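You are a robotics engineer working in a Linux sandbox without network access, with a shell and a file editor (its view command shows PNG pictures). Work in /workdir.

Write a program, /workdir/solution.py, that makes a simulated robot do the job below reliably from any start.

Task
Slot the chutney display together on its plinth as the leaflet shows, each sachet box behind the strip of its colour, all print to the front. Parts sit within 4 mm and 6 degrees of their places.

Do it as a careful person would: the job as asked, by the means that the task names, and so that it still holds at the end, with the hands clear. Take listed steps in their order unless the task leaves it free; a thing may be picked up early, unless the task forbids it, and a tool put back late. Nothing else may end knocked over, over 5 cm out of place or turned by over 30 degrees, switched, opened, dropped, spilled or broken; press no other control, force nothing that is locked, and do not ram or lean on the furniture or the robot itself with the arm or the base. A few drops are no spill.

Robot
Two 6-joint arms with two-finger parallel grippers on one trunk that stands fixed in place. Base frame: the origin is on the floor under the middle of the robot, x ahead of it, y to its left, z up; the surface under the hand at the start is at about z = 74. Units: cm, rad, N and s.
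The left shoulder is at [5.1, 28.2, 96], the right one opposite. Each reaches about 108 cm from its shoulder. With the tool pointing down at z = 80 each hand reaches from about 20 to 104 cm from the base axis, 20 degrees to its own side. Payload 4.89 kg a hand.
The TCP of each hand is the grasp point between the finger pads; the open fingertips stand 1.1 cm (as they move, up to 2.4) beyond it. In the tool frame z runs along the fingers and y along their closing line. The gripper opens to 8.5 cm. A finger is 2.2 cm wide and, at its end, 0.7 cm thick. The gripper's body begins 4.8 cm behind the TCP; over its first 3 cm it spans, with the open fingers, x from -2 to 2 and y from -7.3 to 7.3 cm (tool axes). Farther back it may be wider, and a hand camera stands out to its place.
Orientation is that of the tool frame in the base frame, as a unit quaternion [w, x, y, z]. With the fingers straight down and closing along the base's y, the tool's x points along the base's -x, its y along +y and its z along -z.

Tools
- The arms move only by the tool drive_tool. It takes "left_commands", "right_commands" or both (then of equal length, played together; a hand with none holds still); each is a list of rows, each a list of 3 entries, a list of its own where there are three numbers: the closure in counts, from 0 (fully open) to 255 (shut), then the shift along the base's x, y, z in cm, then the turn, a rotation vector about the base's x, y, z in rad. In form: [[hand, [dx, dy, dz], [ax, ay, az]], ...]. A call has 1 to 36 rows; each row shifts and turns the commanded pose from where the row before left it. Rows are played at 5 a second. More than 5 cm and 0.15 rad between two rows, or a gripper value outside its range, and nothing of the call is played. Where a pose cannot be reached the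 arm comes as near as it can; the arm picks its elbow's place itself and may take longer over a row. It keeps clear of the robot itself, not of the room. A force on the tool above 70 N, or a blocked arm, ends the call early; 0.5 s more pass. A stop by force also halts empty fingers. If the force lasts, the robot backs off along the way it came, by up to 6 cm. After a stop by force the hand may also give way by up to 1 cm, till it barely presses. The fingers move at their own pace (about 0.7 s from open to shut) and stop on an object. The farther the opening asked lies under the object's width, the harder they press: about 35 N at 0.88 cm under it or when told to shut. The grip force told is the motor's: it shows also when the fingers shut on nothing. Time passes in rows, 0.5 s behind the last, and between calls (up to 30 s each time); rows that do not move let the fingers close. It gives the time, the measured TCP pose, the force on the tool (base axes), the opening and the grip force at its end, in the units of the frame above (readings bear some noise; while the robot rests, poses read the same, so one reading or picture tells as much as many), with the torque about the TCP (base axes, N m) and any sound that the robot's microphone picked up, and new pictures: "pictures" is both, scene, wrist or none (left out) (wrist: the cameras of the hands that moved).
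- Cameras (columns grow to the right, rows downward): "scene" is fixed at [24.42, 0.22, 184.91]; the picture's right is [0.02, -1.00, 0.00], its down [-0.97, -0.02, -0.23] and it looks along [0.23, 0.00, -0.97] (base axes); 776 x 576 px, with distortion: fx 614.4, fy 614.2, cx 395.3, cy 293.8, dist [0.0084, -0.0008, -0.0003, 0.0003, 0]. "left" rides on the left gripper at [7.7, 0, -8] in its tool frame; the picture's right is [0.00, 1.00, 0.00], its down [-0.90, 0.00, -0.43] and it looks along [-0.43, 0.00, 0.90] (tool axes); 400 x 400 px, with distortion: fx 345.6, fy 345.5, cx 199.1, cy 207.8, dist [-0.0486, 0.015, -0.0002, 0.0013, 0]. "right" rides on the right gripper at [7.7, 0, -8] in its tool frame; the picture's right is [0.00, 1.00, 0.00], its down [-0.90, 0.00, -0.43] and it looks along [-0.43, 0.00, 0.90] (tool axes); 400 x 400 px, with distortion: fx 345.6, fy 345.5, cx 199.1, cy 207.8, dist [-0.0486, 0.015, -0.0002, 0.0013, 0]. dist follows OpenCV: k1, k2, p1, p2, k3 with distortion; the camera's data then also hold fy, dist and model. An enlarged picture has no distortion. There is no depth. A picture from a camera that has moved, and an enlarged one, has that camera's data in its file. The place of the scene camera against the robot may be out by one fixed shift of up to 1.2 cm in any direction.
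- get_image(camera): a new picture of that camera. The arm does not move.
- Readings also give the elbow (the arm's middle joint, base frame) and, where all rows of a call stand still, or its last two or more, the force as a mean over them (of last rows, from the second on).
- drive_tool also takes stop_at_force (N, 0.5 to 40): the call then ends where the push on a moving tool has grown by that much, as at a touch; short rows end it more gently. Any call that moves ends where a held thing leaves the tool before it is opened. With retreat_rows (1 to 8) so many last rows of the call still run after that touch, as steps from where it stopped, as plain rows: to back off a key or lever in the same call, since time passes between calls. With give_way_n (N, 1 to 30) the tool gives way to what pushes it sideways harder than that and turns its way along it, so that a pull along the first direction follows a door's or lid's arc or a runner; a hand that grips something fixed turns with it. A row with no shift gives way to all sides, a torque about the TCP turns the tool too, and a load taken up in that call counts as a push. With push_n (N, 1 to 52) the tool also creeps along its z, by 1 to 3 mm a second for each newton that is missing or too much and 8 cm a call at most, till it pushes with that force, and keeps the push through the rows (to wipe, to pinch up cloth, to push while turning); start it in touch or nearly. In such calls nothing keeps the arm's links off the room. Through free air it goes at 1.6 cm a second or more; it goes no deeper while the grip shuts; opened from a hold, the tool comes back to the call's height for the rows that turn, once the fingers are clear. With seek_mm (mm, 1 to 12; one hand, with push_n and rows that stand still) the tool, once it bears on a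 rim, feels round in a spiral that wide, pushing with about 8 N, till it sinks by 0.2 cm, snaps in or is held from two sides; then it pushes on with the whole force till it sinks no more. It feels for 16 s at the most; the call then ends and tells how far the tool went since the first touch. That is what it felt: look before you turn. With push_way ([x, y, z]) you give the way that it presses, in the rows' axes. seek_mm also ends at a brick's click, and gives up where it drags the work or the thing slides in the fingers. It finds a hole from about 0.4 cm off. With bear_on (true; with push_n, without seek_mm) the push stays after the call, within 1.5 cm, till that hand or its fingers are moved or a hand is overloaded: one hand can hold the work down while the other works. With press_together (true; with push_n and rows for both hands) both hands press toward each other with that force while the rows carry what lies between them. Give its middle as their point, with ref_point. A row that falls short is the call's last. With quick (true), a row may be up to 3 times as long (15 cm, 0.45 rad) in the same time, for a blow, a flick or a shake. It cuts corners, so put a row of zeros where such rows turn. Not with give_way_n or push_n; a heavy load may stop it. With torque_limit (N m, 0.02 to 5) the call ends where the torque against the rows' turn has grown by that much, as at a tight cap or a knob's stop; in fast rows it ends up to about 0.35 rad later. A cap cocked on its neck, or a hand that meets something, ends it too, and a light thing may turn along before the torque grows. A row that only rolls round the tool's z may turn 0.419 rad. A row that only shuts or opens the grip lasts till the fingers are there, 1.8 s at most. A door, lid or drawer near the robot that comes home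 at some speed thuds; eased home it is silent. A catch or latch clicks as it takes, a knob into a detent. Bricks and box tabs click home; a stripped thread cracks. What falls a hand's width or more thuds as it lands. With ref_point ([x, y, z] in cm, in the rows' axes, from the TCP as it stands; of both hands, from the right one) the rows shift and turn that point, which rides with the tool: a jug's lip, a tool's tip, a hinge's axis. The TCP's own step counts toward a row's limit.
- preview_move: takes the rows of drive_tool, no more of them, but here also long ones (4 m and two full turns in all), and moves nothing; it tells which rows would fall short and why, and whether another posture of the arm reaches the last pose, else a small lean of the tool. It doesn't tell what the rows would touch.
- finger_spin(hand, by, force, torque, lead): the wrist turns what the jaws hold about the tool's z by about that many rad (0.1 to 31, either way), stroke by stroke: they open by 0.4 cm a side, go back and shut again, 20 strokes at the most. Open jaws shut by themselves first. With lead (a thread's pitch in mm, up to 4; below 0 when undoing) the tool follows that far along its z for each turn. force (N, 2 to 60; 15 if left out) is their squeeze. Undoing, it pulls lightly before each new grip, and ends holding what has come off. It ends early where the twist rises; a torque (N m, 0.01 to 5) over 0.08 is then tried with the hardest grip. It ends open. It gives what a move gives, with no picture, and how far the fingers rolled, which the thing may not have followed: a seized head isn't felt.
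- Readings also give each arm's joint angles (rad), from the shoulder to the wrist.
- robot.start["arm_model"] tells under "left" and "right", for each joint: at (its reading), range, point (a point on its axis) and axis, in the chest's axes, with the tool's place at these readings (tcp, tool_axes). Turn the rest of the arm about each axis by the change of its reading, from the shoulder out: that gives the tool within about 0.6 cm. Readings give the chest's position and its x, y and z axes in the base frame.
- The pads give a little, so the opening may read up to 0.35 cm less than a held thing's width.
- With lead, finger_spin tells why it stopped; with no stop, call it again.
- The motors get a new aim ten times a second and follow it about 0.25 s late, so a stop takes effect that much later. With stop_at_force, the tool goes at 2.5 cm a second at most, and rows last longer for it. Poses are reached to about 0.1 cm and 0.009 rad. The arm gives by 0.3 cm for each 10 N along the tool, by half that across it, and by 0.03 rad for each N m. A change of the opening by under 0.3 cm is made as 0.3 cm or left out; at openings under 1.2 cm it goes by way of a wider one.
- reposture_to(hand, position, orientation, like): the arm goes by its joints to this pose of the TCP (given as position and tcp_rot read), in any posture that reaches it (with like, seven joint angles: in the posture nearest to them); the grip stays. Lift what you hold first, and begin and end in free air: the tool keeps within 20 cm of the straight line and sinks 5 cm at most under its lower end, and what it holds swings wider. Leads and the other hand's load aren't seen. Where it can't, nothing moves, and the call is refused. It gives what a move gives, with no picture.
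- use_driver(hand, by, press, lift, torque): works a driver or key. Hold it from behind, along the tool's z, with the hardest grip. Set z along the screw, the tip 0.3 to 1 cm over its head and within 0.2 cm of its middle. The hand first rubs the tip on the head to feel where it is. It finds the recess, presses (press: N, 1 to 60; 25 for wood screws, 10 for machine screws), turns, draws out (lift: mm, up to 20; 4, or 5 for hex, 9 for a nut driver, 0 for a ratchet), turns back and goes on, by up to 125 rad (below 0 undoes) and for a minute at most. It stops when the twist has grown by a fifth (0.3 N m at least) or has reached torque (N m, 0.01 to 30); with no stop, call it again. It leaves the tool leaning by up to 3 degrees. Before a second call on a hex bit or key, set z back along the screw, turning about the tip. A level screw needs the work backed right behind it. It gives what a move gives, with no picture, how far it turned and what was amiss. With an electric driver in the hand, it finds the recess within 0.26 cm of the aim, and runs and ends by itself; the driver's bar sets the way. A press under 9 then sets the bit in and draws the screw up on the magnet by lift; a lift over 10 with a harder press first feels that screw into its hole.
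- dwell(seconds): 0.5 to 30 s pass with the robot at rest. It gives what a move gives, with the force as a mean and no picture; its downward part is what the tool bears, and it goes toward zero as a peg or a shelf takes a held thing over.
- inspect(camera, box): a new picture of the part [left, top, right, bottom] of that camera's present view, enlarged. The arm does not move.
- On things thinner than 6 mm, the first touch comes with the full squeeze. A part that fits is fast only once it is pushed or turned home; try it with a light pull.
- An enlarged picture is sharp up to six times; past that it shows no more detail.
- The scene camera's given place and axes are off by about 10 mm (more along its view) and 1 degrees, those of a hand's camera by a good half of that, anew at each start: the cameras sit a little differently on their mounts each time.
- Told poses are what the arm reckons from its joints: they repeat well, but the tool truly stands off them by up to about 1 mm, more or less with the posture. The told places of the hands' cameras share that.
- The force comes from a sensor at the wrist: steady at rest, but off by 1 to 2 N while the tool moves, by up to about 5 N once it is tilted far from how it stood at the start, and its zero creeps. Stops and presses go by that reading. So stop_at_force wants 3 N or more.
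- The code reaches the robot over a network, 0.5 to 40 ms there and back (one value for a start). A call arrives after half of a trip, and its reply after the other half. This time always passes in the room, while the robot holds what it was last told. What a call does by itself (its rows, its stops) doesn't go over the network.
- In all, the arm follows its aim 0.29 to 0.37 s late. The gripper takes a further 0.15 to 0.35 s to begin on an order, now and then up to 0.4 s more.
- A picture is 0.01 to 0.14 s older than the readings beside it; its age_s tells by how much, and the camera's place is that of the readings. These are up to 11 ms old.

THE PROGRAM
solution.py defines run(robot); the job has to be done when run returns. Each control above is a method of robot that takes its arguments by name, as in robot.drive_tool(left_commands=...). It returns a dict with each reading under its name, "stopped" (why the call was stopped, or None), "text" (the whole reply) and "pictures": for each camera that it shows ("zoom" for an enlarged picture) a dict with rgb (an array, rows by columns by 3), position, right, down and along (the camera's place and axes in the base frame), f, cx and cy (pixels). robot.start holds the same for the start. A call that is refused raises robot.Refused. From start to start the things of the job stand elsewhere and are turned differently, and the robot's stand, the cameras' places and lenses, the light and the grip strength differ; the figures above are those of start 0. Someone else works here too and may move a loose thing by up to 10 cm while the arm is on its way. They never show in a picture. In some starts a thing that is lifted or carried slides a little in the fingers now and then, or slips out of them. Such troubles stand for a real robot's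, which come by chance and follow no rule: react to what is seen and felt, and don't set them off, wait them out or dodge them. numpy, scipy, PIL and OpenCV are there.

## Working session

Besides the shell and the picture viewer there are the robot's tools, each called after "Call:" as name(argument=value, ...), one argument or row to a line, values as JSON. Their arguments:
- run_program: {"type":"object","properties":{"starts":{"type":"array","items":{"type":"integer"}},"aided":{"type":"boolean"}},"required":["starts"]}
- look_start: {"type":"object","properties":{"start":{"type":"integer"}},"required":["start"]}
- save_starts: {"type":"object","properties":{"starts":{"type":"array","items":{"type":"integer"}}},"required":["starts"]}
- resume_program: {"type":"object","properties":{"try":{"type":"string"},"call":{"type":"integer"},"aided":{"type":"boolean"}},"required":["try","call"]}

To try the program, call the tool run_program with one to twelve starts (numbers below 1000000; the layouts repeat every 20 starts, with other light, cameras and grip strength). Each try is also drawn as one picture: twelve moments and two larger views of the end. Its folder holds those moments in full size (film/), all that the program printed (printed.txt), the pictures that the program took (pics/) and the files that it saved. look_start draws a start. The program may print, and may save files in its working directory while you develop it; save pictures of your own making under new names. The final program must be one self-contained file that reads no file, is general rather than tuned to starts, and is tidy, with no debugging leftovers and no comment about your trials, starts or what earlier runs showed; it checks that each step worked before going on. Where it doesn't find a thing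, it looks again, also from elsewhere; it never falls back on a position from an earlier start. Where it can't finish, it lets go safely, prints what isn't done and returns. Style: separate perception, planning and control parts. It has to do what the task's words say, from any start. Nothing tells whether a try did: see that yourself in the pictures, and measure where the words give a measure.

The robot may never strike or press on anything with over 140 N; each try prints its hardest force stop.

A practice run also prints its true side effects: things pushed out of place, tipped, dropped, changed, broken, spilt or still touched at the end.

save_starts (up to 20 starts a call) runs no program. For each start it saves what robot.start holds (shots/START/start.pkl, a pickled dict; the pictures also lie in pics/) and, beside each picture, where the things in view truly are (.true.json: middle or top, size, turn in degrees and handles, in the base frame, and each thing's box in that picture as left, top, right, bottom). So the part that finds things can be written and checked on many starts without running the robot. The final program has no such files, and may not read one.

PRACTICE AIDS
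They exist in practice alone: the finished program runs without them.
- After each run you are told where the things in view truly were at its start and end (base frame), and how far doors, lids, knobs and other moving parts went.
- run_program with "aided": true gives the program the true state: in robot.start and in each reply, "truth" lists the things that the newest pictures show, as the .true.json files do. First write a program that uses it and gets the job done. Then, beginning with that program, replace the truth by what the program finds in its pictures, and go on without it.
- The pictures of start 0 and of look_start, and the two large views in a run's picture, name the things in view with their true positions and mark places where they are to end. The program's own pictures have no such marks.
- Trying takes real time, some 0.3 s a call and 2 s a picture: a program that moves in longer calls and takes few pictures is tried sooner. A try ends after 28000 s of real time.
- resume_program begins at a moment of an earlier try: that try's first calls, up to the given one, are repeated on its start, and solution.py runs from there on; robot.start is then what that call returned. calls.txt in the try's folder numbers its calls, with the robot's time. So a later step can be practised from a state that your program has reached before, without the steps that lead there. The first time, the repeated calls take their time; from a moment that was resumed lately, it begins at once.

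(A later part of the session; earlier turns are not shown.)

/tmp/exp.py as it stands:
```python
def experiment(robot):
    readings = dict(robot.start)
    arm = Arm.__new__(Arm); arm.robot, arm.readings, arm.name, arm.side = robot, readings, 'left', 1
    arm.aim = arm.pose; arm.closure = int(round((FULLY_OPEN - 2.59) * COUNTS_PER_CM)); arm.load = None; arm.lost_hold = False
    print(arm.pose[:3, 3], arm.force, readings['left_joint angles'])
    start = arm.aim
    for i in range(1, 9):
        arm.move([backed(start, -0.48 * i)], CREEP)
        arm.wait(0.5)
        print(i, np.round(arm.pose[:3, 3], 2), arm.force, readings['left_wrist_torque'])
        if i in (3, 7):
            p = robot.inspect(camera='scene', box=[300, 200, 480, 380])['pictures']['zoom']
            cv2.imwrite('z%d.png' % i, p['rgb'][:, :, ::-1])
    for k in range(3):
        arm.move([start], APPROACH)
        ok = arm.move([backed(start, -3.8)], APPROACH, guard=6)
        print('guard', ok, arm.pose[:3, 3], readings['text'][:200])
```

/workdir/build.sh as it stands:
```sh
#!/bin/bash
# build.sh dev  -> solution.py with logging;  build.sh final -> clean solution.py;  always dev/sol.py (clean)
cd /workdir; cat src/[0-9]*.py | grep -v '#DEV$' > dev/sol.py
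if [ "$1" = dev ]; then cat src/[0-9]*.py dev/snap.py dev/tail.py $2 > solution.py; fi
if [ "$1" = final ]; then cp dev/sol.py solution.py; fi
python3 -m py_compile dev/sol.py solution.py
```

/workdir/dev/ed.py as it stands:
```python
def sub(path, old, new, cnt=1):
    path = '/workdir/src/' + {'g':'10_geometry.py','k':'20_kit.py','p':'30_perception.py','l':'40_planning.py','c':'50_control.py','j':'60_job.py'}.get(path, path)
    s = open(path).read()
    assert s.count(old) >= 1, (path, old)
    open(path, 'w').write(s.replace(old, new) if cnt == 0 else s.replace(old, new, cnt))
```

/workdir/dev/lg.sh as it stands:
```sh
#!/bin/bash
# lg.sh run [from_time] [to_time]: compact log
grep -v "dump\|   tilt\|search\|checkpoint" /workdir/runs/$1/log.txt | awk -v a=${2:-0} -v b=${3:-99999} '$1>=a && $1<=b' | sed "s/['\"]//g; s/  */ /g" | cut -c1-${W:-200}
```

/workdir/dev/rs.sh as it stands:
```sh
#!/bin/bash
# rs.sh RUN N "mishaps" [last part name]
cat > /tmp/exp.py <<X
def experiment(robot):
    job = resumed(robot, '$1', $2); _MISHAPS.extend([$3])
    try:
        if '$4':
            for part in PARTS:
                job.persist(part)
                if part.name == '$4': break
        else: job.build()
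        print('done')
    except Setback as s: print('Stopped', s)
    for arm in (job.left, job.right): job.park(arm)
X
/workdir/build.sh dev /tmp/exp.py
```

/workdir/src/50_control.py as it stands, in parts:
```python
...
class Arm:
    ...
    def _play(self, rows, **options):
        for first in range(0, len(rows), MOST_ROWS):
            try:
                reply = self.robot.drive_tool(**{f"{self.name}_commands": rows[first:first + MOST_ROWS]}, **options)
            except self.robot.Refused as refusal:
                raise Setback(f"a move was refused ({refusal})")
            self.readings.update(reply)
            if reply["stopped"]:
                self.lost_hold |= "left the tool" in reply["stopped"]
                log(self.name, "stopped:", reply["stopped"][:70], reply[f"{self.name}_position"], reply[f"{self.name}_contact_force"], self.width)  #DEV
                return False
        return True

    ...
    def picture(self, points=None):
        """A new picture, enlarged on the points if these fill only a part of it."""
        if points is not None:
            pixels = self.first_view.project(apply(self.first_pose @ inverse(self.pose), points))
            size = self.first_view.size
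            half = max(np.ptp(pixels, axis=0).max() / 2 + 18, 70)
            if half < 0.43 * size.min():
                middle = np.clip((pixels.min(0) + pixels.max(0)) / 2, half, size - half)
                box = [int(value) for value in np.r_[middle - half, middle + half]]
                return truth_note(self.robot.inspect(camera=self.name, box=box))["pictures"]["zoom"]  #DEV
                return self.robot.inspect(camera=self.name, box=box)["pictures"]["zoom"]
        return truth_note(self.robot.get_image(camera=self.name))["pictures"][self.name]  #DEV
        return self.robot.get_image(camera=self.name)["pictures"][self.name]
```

```bash
cd /workdir && cat > /tmp/e.py <<'EOF'
import sys; sys.path.insert(0,'/workdir/dev')
from ed import sub
sub('k','''                 paint=lambda x, y, z: y < -0.41,
''','''                 paint=lambda x, y, z: y < -0.41, coat=lambda x, y, z: (y < -0.41) | (np.abs(x) > 0.6),
''')
EOF
python3 /tmp/e.py; grep -B12 "cannot be gripped" runs/049_start18/log.txt | grep -v -E "preview|guess|silhou" | cut -c1-170; grep -A40 "cannot be gripped" runs/049_start18/log.txt | grep -v -E "preview|guess|silhou|dump" | cut -c1-170 | head -14;  dev/rs.sh 049_start15 619 "" 
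```

```text
  478 LOCATED orange strip orange [50.95 19.05 75.68] yaw -96.2 tilt 93.2 ERR rel [-0.1  -0.02  0.12] yaw -0.7 tilt 90 plinth [ 0.07 -0.05 -0.14]
  478    dump 39 relocate
  488    drag? [0.35 2.98 0.  ] 2
  488 SETBACK orange strip it lies where it cannot be gripped
  488 SETBACK orange strip it lies where it cannot be gripped
  488    at [('left', array([ 41.84,  45.9 , 113.68]), 8.51), ('right', array([ 42.  , -46.01, 113.78]), 8.51)]
  488    checkpoint 344 setback
  488    checkpoint 344 orange strip
  508    stand [0.   0.07 0.13 0.19 0.26 0.32 0.26]
  508 LOCATED orange strip orange [51.01 19.03 75.69] yaw -96.2 tilt 87.3 ERR rel [-0.08  0.04  0.12] yaw -0.6 tilt 90 plinth [ 0.07 -0.05 -0.14]
  534    support 0.96/94 ERR rel [-0.11  0.06  0.01] yaw -0.6 tilt 90 plinth [ 0.07 -0.05 -0.14]
  534 grasp orange [51.02 19.06 75.58] yaw -96.2 tilt 90.0 opening 2.6 width 0.5 [-2.2  0.   4.6] True 7 [-100.23   -0.82  -55.34]
  542 gripped 0.61 25.7 [-2.8  1.3 -1.8]
  544 lifted True [ 0.4 -0.7 -0.4] 0.48
  544 carry orange strip [18 17 15 12 11 11 10 10 10 10]
  553    support ['0.95/144', '0.96/64', '0.91/204', '0.80/35'] slip [-0.07  0.01  0.41 |  0.15 -0.77 -0.08] plinth [-0.03  0.02  0.08 | -0.00 -0.01 -0.29] view [-0.02 -0
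  553    display 0.86 cover 1.00 ERR rel [-0.06  0.01 -0.04] yaw -0.5 tilt 1 plinth [-0.02 -0.01 -0.06] print (0.3150684931506849, np.True_)
  553 line up orange strip [ 0.27 -0.05 -0.49 | -0.47 -0.69  0.49] ribs [-0.03 -0.03 -0.01]
```

Call:
resume_program(
  try="049_start15",
  call=619,
  aided=true,
)

```text
start 15: the program ran to its end; ended at 1401 s after 205 calls; force stops 0; side effects: none; picture: runs/051_start15/film.png
truly, at the start (base frame, cm): display plinth middle [57.5, -4.1, 75.2], turned -94.0 degrees; stepped rib middle [60.1, 27.2, 84.0], turned -101.0 degrees; stepped rib middle [65.0, 26.3, 84.0], turned -101.0 degrees; stepped rib middle [69.9, 25.4, 84.0], turned -101.0 degrees; display tread middle [42.6, -34.2, 75.6], turned -101.0 degrees; orange front strip middle [45.3, 30.0, 77.6], turned -101.0 degrees; mango sachet box middle [67.6, -29.4, 76.8], turned -88.0 degrees; display tread middle [50.7, -35.8, 75.6], turned -101.0 degrees; green front strip middle [50.3, 29.1, 77.6], turned -101.0 degrees; mint sachet box middle [41.3, 0.5, 76.8], turned -103.0 degrees; display tread middle [58.9, -37.3, 75.6], turned -101.0 degrees; purple front strip middle [40.4, 30.9, 77.6], turned -101.0 degrees; date sachet box middle [72.5, -32.0, 76.8], turned -90.0 degrees; red header board middle [55.2, 28.2, 81.1], turned -101.0 degrees; star flag middle [68.5, -45.3, 85.2], turned -76.0 degrees; coriander sauce bottle middle [58.8, -59.2, 84.2], turned -140.0 degrees
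truly, at the end (base frame, cm): display plinth middle [57.5, -4.1, 75.2], turned -94.0 degrees; stepped rib middle [58.0, 3.3, 83.9], turned -4.0 degrees; stepped rib middle [57.5, -4.2, 83.9], turned -4.0 degrees; stepped rib middle [57.0, -11.6, 83.9], turned -4.0 degrees; display tread middle [51.3, -3.7, 80.6], turned -94.0 degrees; orange front strip middle [48.5, -3.5, 79.8], turned -94.0 degrees; mango sachet box middle [51.2, -3.7, 83.7], turned -94.0 degrees; display tread middle [57.2, -4.2, 85.1], turned -94.0 degrees; green front strip middle [54.5, -4.0, 84.3], turned -94.0 degrees; mint sachet box middle [57.3, -4.2, 88.2], turned -94.0 degrees; display tread middle [63.2, -4.5, 89.6], turned -94.0 degrees; purple front strip middle [60.5, -4.4, 88.8], turned -94.0 degrees; date sachet box middle [63.3, -4.5, 92.7], turned -94.0 degrees; red header board middle [66.5, -4.8, 95.9], turned -94.0 degrees; star flag middle [50.4, -15.9, 85.2], turned -94.0 degrees; coriander sauce bottle middle [51.2, -59.2, 84.2], turned -55.0 degrees
1041 header the fingers touched something on their way in
1103 header the fingers touched something on their way in
done
```

```bash
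cd /workdir && grep -E "SETBACK|stopped|grasp|drag|PLACED|handover " runs/051_start15/log.txt | cut -c1-175 | head -30; ./build.sh dev dev/exp_slips.py; cat dev/exp_slips.py
```

```text
 1038 grasp red [51.63 21.65 76.15] yaw -100.0 tilt 90.0 opening 2.6 width 0.5 [ 9.1  0.  11. ] False 7 [-10.05  54.13  -9.6 ]
 1041 left stopped: stopped in row 4 (left hand): the force on the tool changed by as much [44.9, 9.28, 79.23] [1.1, 1.9, 1.0] 2.59
 1041 SETBACK header the fingers touched something on their way in
 1099 grasp red [51.6  21.6  76.15] yaw -100.0 tilt 90.0 opening 3.1 width 0.5 [ 9.1  0.  11. ] False 7 [-10.02  44.33  -7.86]
 1103 left stopped: stopped in row 10 (left hand): the force on the tool changed by as muc [45.36, 11.96, 77.93] [0.3, 1.6, 0.0] 3.13
 1103 SETBACK header the fingers touched something on their way in
 1161 grasp red [51.61 21.58 76.14] yaw -100.1 tilt 90.1 opening 3.9 width 0.5 [ 9.1  0.  11. ] False 7 [-10.04  34.43  -6.18]
 1179 SETBACK header it slipped out of the fingers
 1232 grasp red [51.84 22.57 76.15] yaw -101.4 tilt 90.0 opening 2.6 width 0.5 [ 9.1  0.  11. ] False 7 [-11.37  53.97 -10.82]
 1248 handover [0.  0.  9.7] [ 46.     4.1  106.33] [-90.  45.  -0.] [ 90. -45.  -0.]
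 1311 PLACED header True [-0.01  0.01  0.05 |  0.11  0.04 -0.02]
 1325 grasp yellow [ 68.51 -45.27  85.15] yaw -75.6 tilt 2.8 opening 3.3 width 1.1 [ 0.   -0.15 15.8 ] True 1 [104.45   0.56  -2.75]
 1388 PLACED flag True [ 0.01  0.01  0.01 |  0.72  0.85  0.19]
def experiment(robot):
    job = Job(_Counter(robot))
    try:
        job.take_stock()
        rng = np.random.default_rng(int(abs(job.plinth.pose[0, 3]) * 1000))
        for group in (PARTS[:3], PARTS[6:9], PARTS[9:12], PARTS[12:13], PARTS[13:]):
            part = group[rng.integers(len(group))]
            _LATER.append((part.name, 'lifted', 0, 0) if rng.random() < 0.1 else (part.name, 'carry', int(rng.integers(3, 13)), 0))
        log(_LATER)
        for part in PARTS:
            _MISHAPS[:] = [m for m in _LATER if m[0] == part.name]
            job.persist(part)
        job.build(); print('built')
    except Setback as s: print('Stopped', s)
    for arm in (job.left, job.right): job.park(arm)
_LATER = []
```

Call:
run_program(
  starts=[0,2,6,10,17],
  aided=true,
)

```text
start 0: the program ran to its end; ended at 481 s after 309 calls; force stops 0; side effects: none; picture: runs/052_start0/film.png
truly, at the start (base frame, cm): display plinth middle [53.8, 4.0, 75.2], turned -91.0 degrees; stepped rib middle [62.3, 39.2, 84.0], turned -80.0 degrees; stepped rib middle [67.2, 40.1, 84.0], turned -80.0 degrees; stepped rib middle [72.1, 40.9, 84.0], turned -80.0 degrees; display tread middle [36.8, -25.5, 75.6], turned -93.0 degrees; orange front strip middle [47.5, 36.5, 77.6], turned -80.0 degrees; mango sachet box middle [63.1, -20.5, 76.8], turned -91.0 degrees; display tread middle [45.1, -25.8, 75.6], turned -93.0 degrees; green front strip middle [52.4, 37.4, 77.6], turned -80.0 degrees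; mint sachet box middle [38.5, 1.6, 76.8], turned -94.0 degrees; display tread middle [53.3, -26.2, 75.6], turned -93.0 degrees; purple front strip middle [42.6, 35.6, 77.6], turned -80.0 degrees; date sachet box middle [67.5, -22.0, 76.8], turned -90.0 degrees; red header board middle [57.3, 38.3, 81.1], turned -80.0 degrees; star flag middle [60.8, -35.6, 85.2], turned -88.0 degrees; leaflet middle [79.4, -18.0, 87.3], turned -90.0 degrees
truly, at the end (base frame, cm): display plinth middle [53.8, 4.0, 75.2], turned -91.0 degrees; stepped rib middle [75.3, 20.5, 78.9], turned -127.0 degrees; stepped rib middle [67.4, 40.6, 84.0], turned -79.0 degrees; stepped rib middle [73.0, 41.8, 84.1], turned -79.0 degrees; display tread middle [36.8, -25.5, 75.6], turned -93.0 degrees; orange front strip middle [47.8, 36.7, 77.6], turned -79.0 degrees; mango sachet box middle [63.1, -20.5, 76.8], turned -91.0 degrees; display tread middle [45.1, -25.8, 75.6], turned -93.0 degrees; green front strip middle [52.7, 37.6, 77.6], turned -79.0 degrees; mint sachet box middle [38.5, 1.6, 76.8], turned -94.0 degrees; display tread middle [53.3, -26.2, 75.6], turned -93.0 degrees; purple front strip middle [42.9, 35.7, 77.6], turned -79.0 degrees; date sachet box middle [67.5, -22.0, 76.8], turned -90.0 degrees; red header board middle [57.1, 38.5, 81.1], turned -79.0 degrees; star flag middle [60.8, -35.6, 85.2], turned -88.0 degrees; coriander sauce bottle middle [46.2, -49.2, 84.2], turned -55.0 degrees
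261 left rib it could not be slid to where it can be gripped
390 left rib it could not be slid to where it can be gripped
408 left rib it lies where it cannot be gripped
425 left rib it lies where it cannot be gripped
442 left rib it lies where it cannot be gripped
460 left rib it lies where it cannot be gripped
476 left rib it lies where it cannot be gripped
Stopped the left rib failed, as it lies where it cannot be gripped

start 2: the program ran to its end; ended at 1343 s after 806 calls; force stops 0; side effects: none; picture: runs/052_start2/film.png
truly, at the start (base frame, cm): display plinth middle [60.4, -5.7, 75.2], turned -96.0 degrees; stepped rib middle [69.8, 29.0, 84.0], turned -85.0 degrees; stepped rib middle [74.7, 29.5, 84.0], turned -85.0 degrees; stepped rib middle [79.7, 29.9, 84.0], turned -85.0 degrees; display tread middle [41.3, -34.5, 75.6], turned -94.0 degrees; orange front strip middle [54.8, 27.5, 77.6], turned -85.0 degrees; mango sachet box middle [66.1, -29.8, 76.8], turned -85.0 degrees; display tread middle [49.6, -35.1, 75.6], turned -94.0 degrees; green front strip middle [59.8, 28.0, 77.6], turned -85.0 degrees; mint sachet box middle [41.2, -10.4, 76.8], turned 79.0 degrees; display tread middle [57.9, -35.7, 75.6], turned -94.0 degrees; purple front strip middle [49.8, 27.1, 77.6], turned -85.0 degrees; date sachet box middle [72.5, -32.0, 76.8], turned -90.0 degrees; red header board middle [64.8, 28.5, 81.1], turned -85.0 degrees; star flag middle [65.6, -42.7, 85.2], turned -115.0 degrees; tread rest middle [49.6, -35.1, 74.7], turned -94.0 degrees
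truly, at the end (base frame, cm): display plinth middle [60.4, -5.7, 75.2], turned -96.0 degrees; stepped rib middle [61.2, 1.7, 83.9], turned -6.0 degrees; stepped rib middle [60.4, -5.7, 83.9], turned -6.0 degrees; stepped rib middle [59.6, -13.2, 83.9], turned -6.0 degrees; display tread middle [54.2, -5.1, 80.6], turned -96.0 degrees; orange front strip middle [51.5, -4.8, 79.8], turned -96.0 degrees; mango sachet box middle [54.1, -5.2, 83.7], turned -96.0 degrees; display tread middle [60.1, -5.7, 85.1], turned -96.0 degrees; green front strip middle [57.4, -5.4, 84.3], turned -96.0 degrees; mint sachet box middle [60.0, -5.8, 88.1], turned -96.0 degrees; display tread middle [66.1, -6.4, 89.6], turned -96.0 degrees; purple front strip middle [63.4, -6.1, 88.8], turned -96.0 degrees; date sachet box middle [66.0, -6.3, 92.7], turned -96.0 degrees; red header board middle [69.3, -6.7, 95.9], turned -96.0 degrees; star flag middle [52.9, -17.3, 85.2], turned -96.0 degrees; coriander sauce bottle middle [51.2, -59.2, 84.2], turned -55.0 degrees
built

start 6: the program ran to its end; ended at 447 s after 334 calls; force stops 0; side effects: none; picture: runs/052_start6/film.png
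truly, at the start (base frame, cm): display plinth middle [41.6, -11.3, 75.2], turned -91.0 degrees; stepped rib middle [49.9, 19.2, 84.0], turned -102.0 degrees; stepped rib middle [54.7, 18.2, 84.0], turned -102.0 degrees; stepped rib middle [59.6, 17.1, 84.0], turned -102.0 degrees; display tread middle [27.9, -41.4, 75.6], turned -84.0 degrees; orange front strip middle [35.2, 22.4, 77.6], turned -102.0 degrees; mango sachet box middle [52.7, -35.1, 76.8], turned -89.0 degrees; display tread middle [36.2, -40.5, 75.6], turned -84.0 degrees; green front strip middle [40.1, 21.4, 77.6], turned -102.0 degrees; mint sachet box middle [25.0, -7.2, 76.8], turned -94.0 degrees; display tread middle [44.4, -39.6, 75.6], turned -84.0 degrees; purple front strip middle [30.3, 23.5, 77.6], turned -102.0 degrees; date sachet box middle [57.5, -37.0, 76.8], turned -90.0 degrees; red header board middle [45.0, 20.3, 81.1], turned -102.0 degrees; star flag middle [51.0, -51.4, 85.2], turned -88.0 degrees; flag foot middle [51.6, -51.4, 75.5], turned -88.0 degrees
truly, at the end (base frame, cm): display plinth middle [41.6, -11.3, 75.2], turned -91.0 degrees; stepped rib middle [41.8, -3.8, 83.9], turned -1.0 degrees; stepped rib middle [54.2, 11.0, 84.0], turned -81.0 degrees; stepped rib middle [60.3, 17.0, 84.0], turned -102.0 degrees; display tread middle [27.9, -41.4, 75.6], turned -84.0 degrees; orange front strip middle [35.2, 22.4, 77.6], turned -102.0 degrees; mango sachet box middle [52.7, -35.1, 76.8], turned -89.0 degrees; display tread middle [36.2, -40.5, 75.6], turned -84.0 degrees; green front strip middle [40.1, 21.4, 77.6], turned -102.0 degrees; mint sachet box middle [25.0, -7.2, 76.8], turned -94.0 degrees; display tread middle [44.4, -39.6, 75.6], turned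 -84.0 degrees; purple front strip middle [30.3, 23.5, 77.6], turned -102.0 degrees; date sachet box middle [57.5, -37.0, 76.8], turned -90.0 degrees; red header board middle [45.0, 20.3, 81.1], turned -102.0 degrees; star flag middle [51.0, -51.4, 85.2], turned -88.0 degrees; pump barrel middle [51.0, 60.0, 80.1], turned -90.0 degrees
271 middle rib it lies where it cannot be gripped
300 middle rib it lies where it cannot be gripped
328 middle rib it lies where it cannot be gripped
357 middle rib it lies where it cannot be gripped
385 middle rib it lies where it cannot be gripped
414 middle rib it lies where it cannot be gripped
442 middle rib it lies where it cannot be gripped
Stopped the middle rib failed, as it lies where it cannot be gripped

start 10: the program ran to its end; ended at 2112 s after 1298 calls; force stops 0; side effects: none; picture: runs/052_start10/film.png
truly, at the start (base frame, cm): display plinth middle [59.7, 2.7, 75.2], turned -101.0 degrees; stepped rib middle [65.4, 32.1, 84.0], turned -91.0 degrees; stepped rib middle [70.3, 32.0, 84.0], turned -91.0 degrees; stepped rib middle [75.3, 32.0, 84.0], turned -91.0 degrees; display tread middle [40.3, -32.6, 75.6], turned -86.0 degrees; orange front strip middle [50.4, 32.3, 77.6], turned -91.0 degrees; mango sachet box middle [68.0, -27.2, 76.8], turned -89.0 degrees; display tread middle [48.6, -32.0, 75.6], turned -86.0 degrees; green front strip middle [55.4, 32.2, 77.6], turned -91.0 degrees; mint sachet box middle [41.4, 2.2, 76.8], turned -78.0 degrees; display tread middle [56.8, -31.4, 75.6], turned -86.0 degrees; purple front strip middle [45.4, 32.4, 77.6], turned -91.0 degrees; date sachet box middle [72.5, -27.0, 76.8], turned -90.0 degrees; red header board middle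 [60.4, 32.2, 81.1], turned -91.0 degrees; star flag middle [68.1, -40.5, 85.2], turned -103.0 degrees; flag foot middle [68.6, -40.6, 75.5], turned -103.0 degrees
truly, at the end (base frame, cm): display plinth middle [60.0, 2.8, 75.2], turned -102.0 degrees; stepped rib middle [61.4, 10.1, 83.9], turned -12.0 degrees; stepped rib middle [59.9, 2.8, 83.9], turned -12.0 degrees; stepped rib middle [58.4, -4.6, 83.9], turned -12.0 degrees; display tread middle [53.7, 4.0, 80.6], turned -101.0 degrees; orange front strip middle [51.1, 4.6, 79.8], turned -102.0 degrees; mango sachet box middle [53.7, 4.1, 83.7], turned -101.0 degrees; display tread middle [59.6, 2.9, 85.1], turned -102.0 degrees; green front strip middle [56.9, 3.4, 84.3], turned -102.0 degrees; mint sachet box middle [59.6, 2.9, 88.2], turned -102.0 degrees; red header board middle [75.8, 24.5, 76.3], turned -98.0 degrees; star flag middle [68.1, -40.5, 85.2], turned -103.0 degrees; coriander sauce bottle middle [51.2, -54.2, 84.2], turned -55.0 degrees; coriander sauce bottle middle [51.2, -61.8, 84.2], turned -100.0 degrees; coriander sauce bottle middle [58.8, -54.2, 84.2], turned -140.0 degrees; shelf divider middle [36.5, -52.3, 77.8], turned 0.0 degrees
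772 green strip no grasp of it has room and is in reach
1547 header the fingers touched something on their way in
1719 header the fingers touched something on their way in
1836 header the fingers touched something on their way in
2035 header it could not be slid to where it can be gripped
Stopped the header failed, as it slipped out of the fingers

start 17: the program ran to its end; ended at 520 s after 382 calls; force stops 0; side effects: none; picture: runs/052_start17/film.png
truly, at the start (base frame, cm): display plinth middle [57.5, 0.0, 75.2], turned -90.0 degrees; stepped rib middle [63.6, 27.7, 84.0], turned -90.0 degrees; stepped rib middle [68.6, 27.7, 84.0], turned -90.0 degrees; stepped rib middle [73.6, 27.7, 84.0], turned -90.0 degrees; display tread middle [40.3, -28.2, 75.6], turned -91.0 degrees; orange front strip middle [48.6, 27.7, 77.6], turned -90.0 degrees; mango sachet box middle [67.3, -24.3, 76.8], turned -93.0 degrees; display tread middle [48.5, -28.4, 75.6], turned -91.0 degrees; green front strip middle [53.6, 27.7, 77.6], turned -90.0 degrees; mint sachet box middle [42.3, -0.1, 76.8], turned -90.0 degrees; display tread middle [56.8, -28.6, 75.6], turned -91.0 degrees; purple front strip middle [43.6, 27.7, 77.6], turned -90.0 degrees; date sachet box middle [72.2, -26.8, 76.8], turned -89.0 degrees; red header board middle [58.6, 27.7, 81.1], turned -90.0 degrees; star flag middle [63.7, -39.8, 85.2], turned -88.0 degrees; flag foot middle [64.3, -39.8, 75.5], turned -88.0 degrees
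truly, at the end (base frame, cm): display plinth middle [56.8, -2.2, 75.2], turned -88.0 degrees; stepped rib middle [56.4, 34.8, 84.0], turned -50.0 degrees; stepped rib middle [79.7, 24.0, 74.2], turned 135.0 degrees; stepped rib middle [64.5, 42.9, 84.0], turned -50.0 degrees; display tread middle [40.3, -28.2, 75.6], turned -91.0 degrees; orange front strip middle [45.2, 25.8, 77.6], turned -50.0 degrees; mango sachet box middle [67.3, -24.3, 76.8], turned -93.0 degrees; display tread middle [48.5, -28.4, 75.6], turned -91.0 degrees; green front strip middle [49.1, 29.0, 77.6], turned -50.0 degrees; mint sachet box middle [42.3, -0.1, 76.8], turned -90.0 degrees; display tread middle [56.8, -28.6, 75.6], turned -91.0 degrees; purple front strip middle [41.4, 22.6, 77.6], turned -50.0 degrees; date sachet box middle [72.2, -26.8, 76.8], turned -89.0 degrees; red header board middle [52.9, 32.2, 81.1], turned -50.0 degrees; star flag middle [63.7, -39.8, 85.2], turned -88.0 degrees; coriander sauce bottle middle [51.2, -54.2, 84.2], turned -55.0 degrees
146 left rib the plinth was no longer where it had been
236 left rib it was no longer where it had been seen
312 left rib it lies where it cannot be gripped
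353 left rib it lies where it cannot be gripped
394 left rib it lies where it cannot be gripped
435 left rib it lies where it cannot be gripped
475 left rib it lies where it cannot be gripped
516 left rib it lies where it cannot be gripped
Stopped the left rib failed, as it lies where it cannot be gripped
```

```bash
cd /workdir && python3 -c "
import cv2,numpy as np,glob
a=[]
for r in ('052_start0','052_start6','052_start17','052_start10'):
    f=sorted(glob.glob('runs/%s/film/*.png'%r))[-1]
    x=cv2.imread(f); a.append(x[:,50:590])
print(a[0].shape)
im=np.vstack([np.hstack(a[:2]),np.hstack(a[2:])])
cv2.imwrite('/tmp/v.png',cv2.resize(im,None,fx=1.2,fy=1.2))
"; for r in 052_start0 052_start6 052_start17; do echo == $r; grep -E "MISHAP|SETBACK|LOCATED|drag|carry|stopped|touch " runs/$r/log.txt | cut -c1-150 | head -22; done
```

```text
(400, 540, 3)
== 052_start0
   79 [('left rib', 'carry', 9, 0), ('orange strip', 'carry', 3, 0), ('purple box', 'lifted', 0, 0), ('header', 'carry', 3, 0), ('flag', 'carry', 7, 0
  100 carry left rib [17 17 17 17 17 17 17 17 16 10 10  8  8  8]
  105 MISHAP ('left rib', 'carry', 9, 0) [ 60.91  28.36 105.  ]
  105 SETBACK left rib it slipped out of the fingers
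  130 LOCATED left rib gold [74.75 20.03 79.54] yaw -128.9 tilt 89.9 ERR rel [ 0.01  0.01 -0.02] yaw -0.1 tilt 90 plinth [-0.06 -0.05 -0.05]
  146 LOCATED left rib gold [74.77 20.05 79.51] yaw -129.1 tilt 90.2 ERR rel [ 0.    0.02 -0.04] yaw -0.3 tilt 90 plinth [-0.06 -0.05 -0.05]
  152    drag? [ 2.33 -1.89  0.  ] 1
  168 left stopped: stopped in row 4 (left hand): the force on the tool changed by as much [74.87, 20.12, 82.96] [0.3, -0.4, -0.6] 0.0
  168 touch [0.11 0.07 0.8 ] [ 0.3 -0.4 -0.6]
  170 dragged [ 2.34 -1.85 -0.58] [-0.1  0.1 -0.3]
  184 LOCATED left rib gold [74.8  20.15 79.35] yaw -128.7 tilt 89.9 ERR rel [ 0.    0.06 -0.1 ] yaw 0.1 tilt 90 plinth [-0.06 -0.05 -0.05]
  190    drag? [ 2.34 -1.88  0.  ] 1
  206 left stopped: stopped in row 3 (left hand): the force on the tool changed by as much [74.88, 20.2, 82.84] [0.2, -0.1, -0.4] 0.0
  206 touch [0.08 0.05 0.84] [ 0.2 -0.1 -0.4]
  208 dragged [ 2.28 -1.85 -0.17] [ 0.1 -0.4 -0.3]
  223 LOCATED left rib gold [74.92 20.15 79.32] yaw -128.4 tilt 90.1 ERR rel [-0.   -0.03 -0.03] yaw -0.7 tilt 90 plinth [-0.06 -0.05 -0.05]
  229    drag? [ 2.35 -1.86  0.  ] 1
  244 left stopped: stopped in row 3 (left hand): the force on the tool changed by as much [74.98, 20.25, 82.76] [0.3, -0.1, 0.5] 0.0
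  244 touch [0.06 0.1  0.79] [ 0.3 -0.1  0.5]
  246 dragged [ 2.45 -1.82 -0.42] [ 0.6 -0.6 -0.1]
  261 LOCATED left rib gold [75.05 20.13 79.24] yaw -128.2 tilt 90.1 ERR rel [ 0.01  0.11 -0.11] yaw -0.4 tilt 90 plinth [-0.06 -0.05 -0.05]
  261 SETBACK left rib it could not be slid to where it can be gripped
== 052_start6
  113 [('middle rib', 'carry', 11, 0), ('green strip', 'carry', 3, 0), ('purple box', 'carry', 6, 0), ('header', 'carry', 9, 0), ('flag', 'carry', 4, 
  134 carry left rib [17 17 23 23 23 23 17 17 17 17 17 17 16 10  8  8  8  7]
  177 carry middle rib [ 9  9 10 17 17 17 23 23 23 23 23 23 23 22 22 22 19  8]
  183 MISHAP ('middle rib', 'carry', 11, 0) [ 50.57   5.54 110.75]
  183 SETBACK middle rib it slipped out of the fingers
  208 LOCATED middle rib gold [53.3  12.53 84.28] yaw -71.1 tilt 31.3 ERR rel [-0.05  0.07 -0.2 ] yaw -0.1 tilt 31 plinth [-0.07 -0.12 -0.03]
  219    drag? [ 0.97 -2.84  0.  ] 2
  236 left stopped: stopped in row 3 (left hand): the force on the tool changed by as much [53.4, 12.49, 88.09] [-0.1, 0.0, 0.1] 0.0
  236 touch [ 0.1  -0.04  0.96] [-0.1  0.   0.1]
  238 dragged [ 1.13 -2.83  0.15] [-0.8  2.1  4.5]
  260 LOCATED middle rib gold [54.21 10.86 83.84] yaw -81.1 tilt 36.7 ERR rel [ 0.02  0.09 -0.13] yaw -0.1 tilt 37 plinth [-0.07 -0.12 -0.03]
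  271    drag? [ 0.46 -2.96  0.  ] 2
  271    drag? [-0.46  2.96  0.  ] 2
  271    drag? [-1.77 -2.42  0.  ] 2
  271 SETBACK middle rib it lies where it cannot be gripped
  291 LOCATED middle rib gold [54.21 10.87 83.83] yaw -81.2 tilt 36.7 ERR rel [ 0.01  0.08 -0.14] yaw -0.1 tilt 37 plinth [-0.07 -0.12 -0.03]
  300    drag? [ 0.46 -2.96  0.  ] 2
  300    drag? [-0.46  2.96  0.  ] 2
  300    drag? [-1.77 -2.42  0.  ] 2
  300 SETBACK middle rib it lies where it cannot be gripped
  320 LOCATED middle rib gold [54.22 10.86 83.83] yaw -81.2 tilt 36.7 ERR rel [ 0.02  0.09 -0.15] yaw -0.1 tilt 37 plinth [-0.07 -0.12 -0.03]
  328    drag? [ 0.46 -2.96  0.  ] 2
== 052_start17
  114 [('right rib', 'carry', 4, 0), ('orange strip', 'lifted', 0, 0), ('purple box', 'carry', 4, 0), ('header', 'carry', 4, 0), ('flag', 'carry', 4, 
  136 carry left rib [ 9 10 17 17 17 17 17 17 17 17 17 17 16 10  8  8]
  142 left stopped: stopped in row 5 (left hand): the force on the tool changed by as much [60.46, 7.4, 94.98] [0.9, -0.7, 0.7] 0.51
  146 SETBACK left rib the plinth was no longer where it had been
  146 carry left rib [ 8  8 10 16 17 17 17 17 17 17 17 17 17 17 10  9]
  236 SETBACK left rib it was no longer where it had been seen
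  253 LOCATED left rib gold [79.78 23.95 74.21] yaw 135.0 tilt 90.1 ERR rel [ 0.11  0.07 -0.01] yaw -0.3 tilt 90 plinth [0.   0.05 0.02]
  278 LOCATED left rib gold [56.41 34.85 83.91] yaw -50.0 tilt 4.7 ERR rel [ 0.    0.01 -0.11] yaw -0.3 tilt 5 plinth [0.   0.05 0.02]
  302 LOCATED left rib gold [56.43 34.84 83.94] yaw -50.2 tilt 4.5 ERR rel [ 0.01  0.03 -0.08] yaw -0.5 tilt 5 plinth [0.   0.05 0.02]
  312 SETBACK left rib it lies where it cannot be gripped
  323 LOCATED left rib gold [79.79 23.94 74.22] yaw 134.8 tilt 90.0 ERR rel [ 0.12  0.09 -0.  ] yaw -0.4 tilt 90 plinth [0.   0.05 0.02]
  343 LOCATED left rib gold [56.44 34.84 83.95] yaw -50.3 tilt 4.4 ERR rel [ 0.01  0.04 -0.07] yaw -0.5 tilt 5 plinth [0.   0.05 0.02]
  353 SETBACK left rib it lies where it cannot be gripped
  364 LOCATED left rib gold [79.78 23.95 74.21] yaw 134.8 tilt 90.0 ERR rel [ 0.1   0.08 -0.01] yaw -0.4 tilt 90 plinth [0.   0.05 0.02]
  384 LOCATED left rib gold [56.44 34.84 83.95] yaw -50.3 tilt 4.4 ERR rel [ 0.01  0.04 -0.08] yaw -0.6 tilt 5 plinth [0.   0.05 0.02]
  394 SETBACK left rib it lies where it cannot be gripped
  405 LOCATED left rib gold [79.8  23.95 74.23] yaw 134.8 tilt 90.0 ERR rel [0.1  0.09 0.  ] yaw -0.5 tilt 90 plinth [0.   0.05 0.02]
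  426 LOCATED left rib gold [56.43 34.83 83.94] yaw -50.2 tilt 4.4 ERR rel [ 0.02  0.03 -0.09] yaw -0.5 tilt 5 plinth [0.   0.05 0.02]
  435 SETBACK left rib it lies where it cannot be gripped
  446 LOCATED left rib gold [79.79 23.94 74.22] yaw 134.8 tilt 90.0 ERR rel [ 0.11  0.08 -0.01] yaw -0.4 tilt 90 plinth [0.   0.05 0.02]
  466 LOCATED left rib gold [56.45 34.84 83.95] yaw -50.2 tilt 4.4 ERR rel [ 0.02  0.04 -0.07] yaw -0.5 tilt 5 plinth [0.   0.05 0.02]
  475 SETBACK left rib it lies where it cannot be gripped
```

View /tmp/v.png

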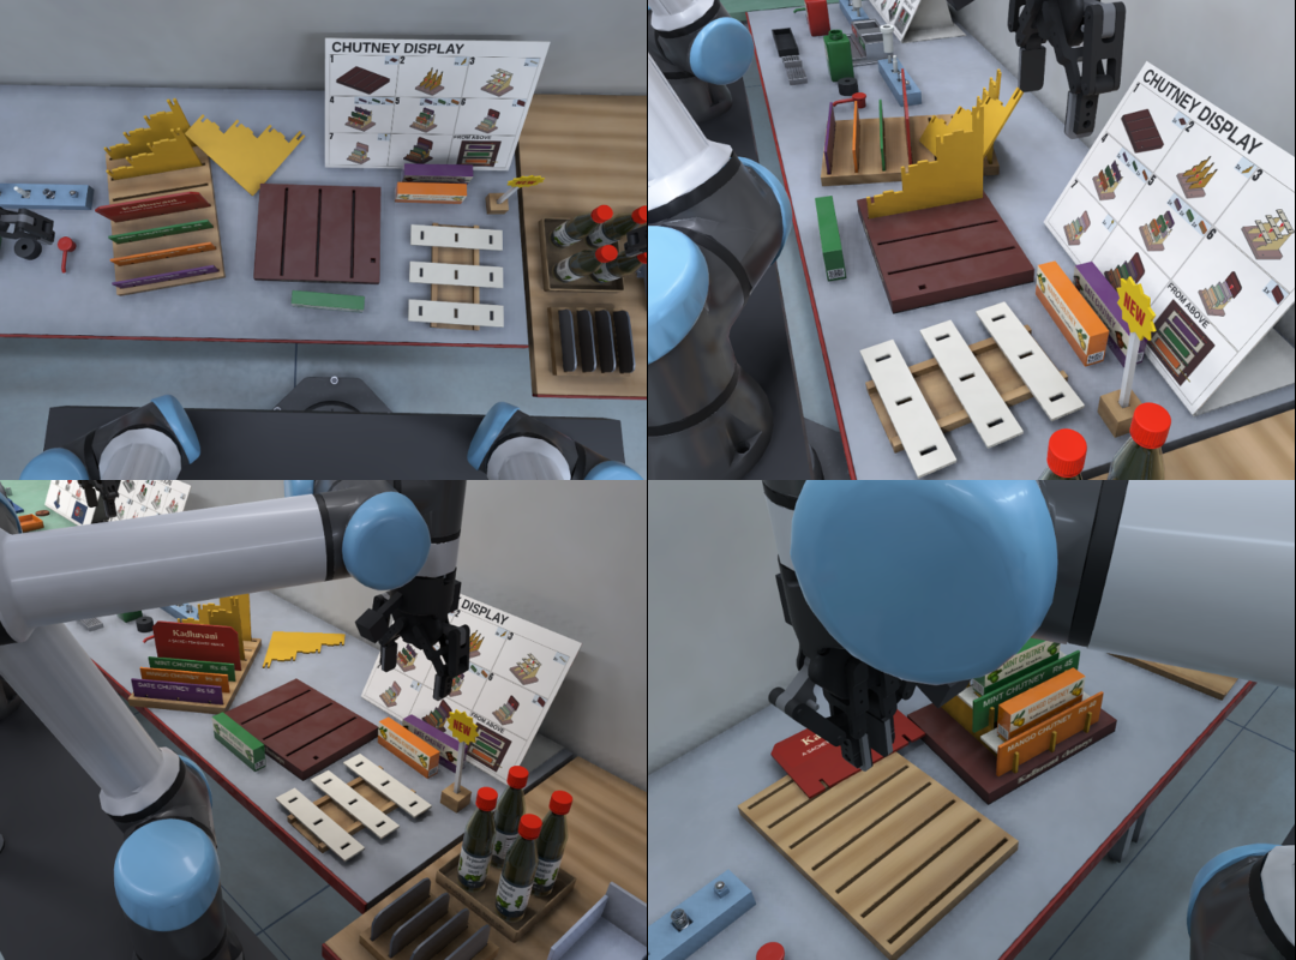

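```bash
cd /workdir && W=200 dev/lg.sh 052_start17 105 280 | grep -v -E "preview|guess|silhou" | head -70; ls runs/052_start17/film; awk '$2>115 && $2<215' runs/052_start17/calls.txt | grep -v preview | tr '\n' ';' | sed 's/drive_tool/D/g; s/get_image/I/g'
```

```text
 114 [(right rib, carry, 4, 0), (orange strip, lifted, 0, 0), (purple box, carry, 4, 0), (header, carry, 4, 0), (flag, carry, 4, 0)]
 120 support [0.88/155/1.00, 0.95/167/0.98]
 120 inspect gold [68.74 27.73 83.9 ] yaw -89.7 tilt 0.4 True 2 2
 127 support [0.88/154/1.00, 0.96/107/0.83, 0.95/167/0.98, 0.89/63/1.00]
 127 grasp gold [68.74 27.76 83.88] yaw -89.9 tilt 0.1 opening 2.7 width 0.5 [ 3.3 0. 11.6] True 1 [-89.9 0.06 -0.04]
 133 gripped 0.48 38.6 [-0.4 0.6 0.7]
 136 lifted True [ 0.2 -0.1 -1.1] 0.48
 136 carry left rib [ 9 10 17 17 17 17 17 17 17 17 17 17 16 10 8 8]
 142 left stopped: stopped in row 5 (left hand): the force on the tool changed by as much [60.46, 7.4, 94.98] [0.9, -0.7, 0.7] 0.51
 142 hypotheses [0.28 0.32 0.94]
 142 support [0.93/149, 0.96/81, 0.25/80, 0.26/33] slip [-1.80 0.02 -1.29 | 0.09 39.57 -0.15] plinth [ 0.39 -0.82 -0.03 | 0.00 -0.01 2.13] view [-0.02 -0.14 -0.05 | 
 142 display 0.25 cover 0.94 ERR rel [-0.37 0.84 -0.14] yaw -2.1 tilt 38 plinth [-0.8 -0.39 -0.03] print None
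 142 NOTE not borne out
 144 hypotheses [0.28 0.29 0.91]
 144 support [0.95/150, 0.96/81, 0.27/82, 0.26/32] slip [-1.82 0.02 -1.37 | -0.06 39.33 -0.03] plinth [ 0.41 -0.76 -0.05 | -0.00 -0.00 2.17] view [-0.00 -0.10 -0.03 | 
 144 display 0.27 cover 0.94 ERR rel [-0.41 0.81 -0.05] yaw -2.2 tilt 38 plinth [-0.74 -0.41 -0.06] print None
 144 NOTE not borne out
 146 hypotheses [0.29 0.28 0.34 0.31 0.86]
 146 support [0.88/141, 0.94/78, 0.26/81, 0.25/31] slip [-1.84 0.03 -1.30 | -0.03 39.57 -0.05] plinth [ 0.40 -0.77 -0.11 | -0.00 -0.00 2.16] view [ 0.05 -0.12 -0.04 | 
 146 display 0.26 cover 0.91 ERR rel [-0.4 0.83 -0.05] yaw -2.2 tilt 38 plinth [-0.76 -0.4 -0.11] print None
 146 NOTE not borne out
 146 SETBACK left rib the plinth was no longer where it had been
 146 at [(left, array([60.51, 7.49, 95.02]), 0.48), (right, array([ 59.46, -14.37, 103.98]), 8.53)]
 146 carry left rib [ 8 8 10 16 17 17 17 17 17 17 17 17 17 17 10 9]
 161 put down 0 [ 0.12 -0.01 -0.11 | -0.41 -0.57 0.22] [-0.6 -2.2 4.3]
 184 support [0.04/7/0.55, 0.05/8/0.39]
 184 inspect gold [68.75 27.77 83.88] yaw -89.9 tilt 0.0 False 0 2
 236 SETBACK left rib it was no longer where it had been seen
 236 at [(left, array([ 43.96, 48. , 113.99]), 8.53), (right, array([ 44.04, -51.97, 113.89]), 8.53)]
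 253 stand [ 0.15 0.14 0.1 0.04 -0.02 -0.06 -0.1 ]
 253 LOCATED left rib gold [79.78 23.95 74.21] yaw 135.0 tilt 90.1 ERR rel [ 0.11 0.07 -0.01] yaw -0.3 tilt 90 plinth [0. 0.05 0.02]
 278 stand [ 0.11 0.09 0.05 -0. -0.06 -0.13 -0.15]
 278 LOCATED left rib gold [56.41 34.85 83.91] yaw -50.0 tilt 4.7 ERR rel [ 0. 0.01 -0.11] yaw -0.3 tilt 5 plinth [0. 0.05 0.02]
00_0s.png
01_27s.png
02_56s.png
03_83s.png
04_109s.png
05_141s.png
06_170s.png
07_218s.png
08_272s.png
09_352s.png
10_437s.png
11_520s.png
106 118.0 s D;108 120.5 s D;109 120.5 s inspect;111 122.4 s D;113 126.7 s D;114 126.7 s I;116 128.0 s D;117 131.6 s D;118 133.3 s D;119 135.5 s D;120 140.6 s D;121 142.0 s D;122 142.0 s I;123 142.0 s I;125 143.9 s D;126 143.9 s I;127 143.9 s I;129 145.7 s D;130 145.7 s I;131 145.7 s I;132 150.9 s D;133 153.8 s D;134 157.2 s D;135 160.9 s D;136 163.0 s D;137 166.8 s D;138 170.2 s D;141 174.2 s D;142 174.3 s I;144 178.3 s D;145 180.3 s D;147 184.4 s D;148 184.4 s inspect;151 187.9 s D;152 187.9 s I;155 192.2 s D;156 192.2 s I;159 196.4 s D;160 196.5 s I;163 201.9 s D;164 201.9 s I;167 204.3 s D;168 204.3 s I;171 207.9 s D;172 207.9 s I;175 210.6 s D;176 210.6 s I;179 214.0 s D;180 214.0 s I;
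```

```bash
cd /workdir && W=200 dev/lg.sh 052_start17 40 115 | grep -v -E "preview|guess|silhou" | head -60; sed -n 407,521p src/30_perception.py
```

```text
 51 support [0.99/363, 0.99/301, 1.00/321, 0.99/320, 1.00/364, 0.85/101] [[-0.00 -0.02 -0.02 , [-0.00 -0.00 -0.01 , [ 0.00 0.00 0.01 , [ 0.00 -0.00 0.03 , [ 0.00 -0.01 0.01 , [ 0.01 0.03 -0.02 ]
 51 hole [ 3.72 -0.18]
 51 calibrated left True [ 0.28 0.23 -0. 0. 0. 0. ] maroon [57.52 -0. 75.19] yaw -90.1 tilt 0.0
 114 [(right rib, carry, 4, 0), (orange strip, lifted, 0, 0), (purple box, carry, 4, 0), (header, carry, 4, 0), (flag, carry, 4, 0)]
def well_shown(view, body):
    """Whether most of the body is in the picture, and more of it than an edge."""
    shape = body.shape
    eye = unit(apply(inverse(body.pose), view.eye) - shape.centre)
    size = shape.upper - shape.lower
    breadth = np.abs(eye) @ (size.prod() / size) / size.max()
    return breadth > 1.2 and view.sees(apply(body.pose, shape.points[shape.painted])).mean() > 0.75


def stored(part, T):
    """A loose body of this part's sort in its holder."""
    return Body(part.kind.shape, part.colour, Joint(T, lies_loose(part.kind.shape)), sunk=part.kind.sunk)


def held(part, tool, in_hand):
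    """The part as a body between the pads, where it may slide and swing."""
    slide = (0.5, 0.015, 0.5, 0.03 if part.kind is TREADS else 0.006, 0.05, 0.005)
    shape = part.kind.shape
    if shape is BOX:
        shape = SQUEEZED_BOX if abs(in_hand[1, 1]) > 0.5 else FLATTENED_BOX
    return Body(shape, part.colour, Joint(tool), Joint(np.eye(4), slide), Joint(in_hand))


def find(view, wanted, table, scene):
    """The bodies that the view shows and that are not in the scene yet, the clearest first.

    wanted lists parts, each with how many of its sort there are at the most.
    """
    guesses = {stored(part, T): most for part, most in wanted
               for T in candidates(view, stored(part, upright(0, 0, table + part.kind.rest)), count=8 * most)}
    found, rating = [], {}
    while True:
        known = list(scene) + found
        for guess in list(guesses):
            if guess not in rating:
                matches = fit([view], [guess], known, (7, 5, 3, 2))
                share, hits = support(matches, guess)
                good = hits > 35 and well_shown(view, guess) and confirmed([view], matches, guess, known)
                rating[guess] = share * (1 - 10 / hits) if good else 0
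            alike = sum(other.shape is guess.shape and other.colour == guess.colour for other in found)
            if alike >= guesses[guess] or any(overlaps(guess, other) for other in known):
                del guesses[guess]
        best = max(guesses, key=rating.get, default=None)
        if best is None or rating[best] < 0.68:
            return found
        found.append(best)
        rating = {guess: rating[guess] for guess in guesses if np.linalg.norm(guess.centre - best.centre) > 20}


def overlaps(first, second):
    """Whether two bodies claim the same room."""
    if np.linalg.norm(first.centre - second.centre) > first.shape.radius + second.shape.radius:
        return False
    points = apply(inverse(second.pose) @ first.pose, first.shape.points)
    return np.mean(second.shape.distance(points) < 0.6) > 0.15


def face_plinth_forward(views, plinth):
    """Turns the plinth's pose round if its flag hole shows at the opposite corner."""
    holes = np.array([[apply(plinth.pose @ turn, (FLAG_HOLE[0] + dx, FLAG_HOLE[1], PLINTH_TOP - 0.1))
                       for dx in (0, -2.2)] for turn in (np.eye(4), HALF_TURN)])
    darkening = np.zeros(2)
    for view in views:
        brightness = sample(view.hsv[..., 2], view.project(holes))
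        darkening += view.sees(holes[:, 0]) * (1 - brightness[:, 0] / np.maximum(brightness[:, 1], 1))
    log("   hole", darkening)  #DEV
    if darkening[1] > darkening[0]:
        plinth.chain[0].T = plinth.pose @ HALF_TURN


def calibrate(views, mount, plinth):
    """Fits a camera's mount and the plinth to views from all round, the last of them from close by.

    Returns whether they agree.
    """
    mount.loosen([0.8, 0.8, 1.5, 0.02, 0.02, 0.02])
    plinth.chain[0].loosen([2, 2, 0.5, 0.0005, 0.0005, 0.1])
    fit(views[:-1], [plinth], reaches=(30, 24, 18, 14, 10, 8, 6, 4, 3))
    for view in views:
        view.chain[0].loosen([0.04] * 3 + [0.0008] * 3)
    matches = fit(views, [plinth], reaches=(8, 5, 3, 2, 2))
    dump("calibrate", views[-1:], matches); log("   support", ["%.2f/%d" % support(matches, plinth, view=v) for v in views], [pose6(inverse(v.chain[0].prior) @ v.chain[0].T)[:19] for v in views])  #DEV
    agreed = all(support(matches, plinth, view=view)[0] > 0.65 for view in views)
    mount.loosen(None)
    face_plinth_forward(views, plinth)
    return agreed


def find_plinth(view, table):
    """The plinth as a camera that is not calibrated yet shows it, or None."""
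    rated = []
    for T in candidates(view, Body(PLINTH, "maroon", Joint(upright(0, 0, table))), slack=9, count=4):
        guess = Body(PLINTH, "maroon", Joint(T, [2, 2, 2, 0.02, 0.02, 0.1]))
        share, hits = support(fit([view], [guess], reaches=(16, 12, 8, 5, 3, 2)), guess)
        if share > 0.7 and hits > 150:
            rated.append((share * hits, guess.pose))
    if not rated:
        return None
    T = max(rated, key=lambda entry: entry[0])[1]
    return Body(PLINTH, "maroon", Joint(upright(*T[:2, 3], table, yaw_of(T))))


def follow_display(view, display):
    """Moves the display, plinth first, to where the view shows it. Returns whether it does show it."""
    joint = display[0].chain[0]
    rated = [(0.7, False, joint.T)]
    for T in candidates(view, display[0], slack=9, count=6):
        joint.T = T if T[:3, 0] @ rated[0][2][:3, 0] > 0 else T @ HALF_TURN
        joint.loosen([2, 2, 0.05, 0.0005, 0.0005, 0.1])
        share, hits = support(fit([view], display, reaches=(16, 12, 8, 5, 3, 2), only=joint), *display)
        rated.append((share * (hits > 150), True, joint.T))
    _, found, joint.T = max(rated, key=lambda entry: entry[0])
    return found
```

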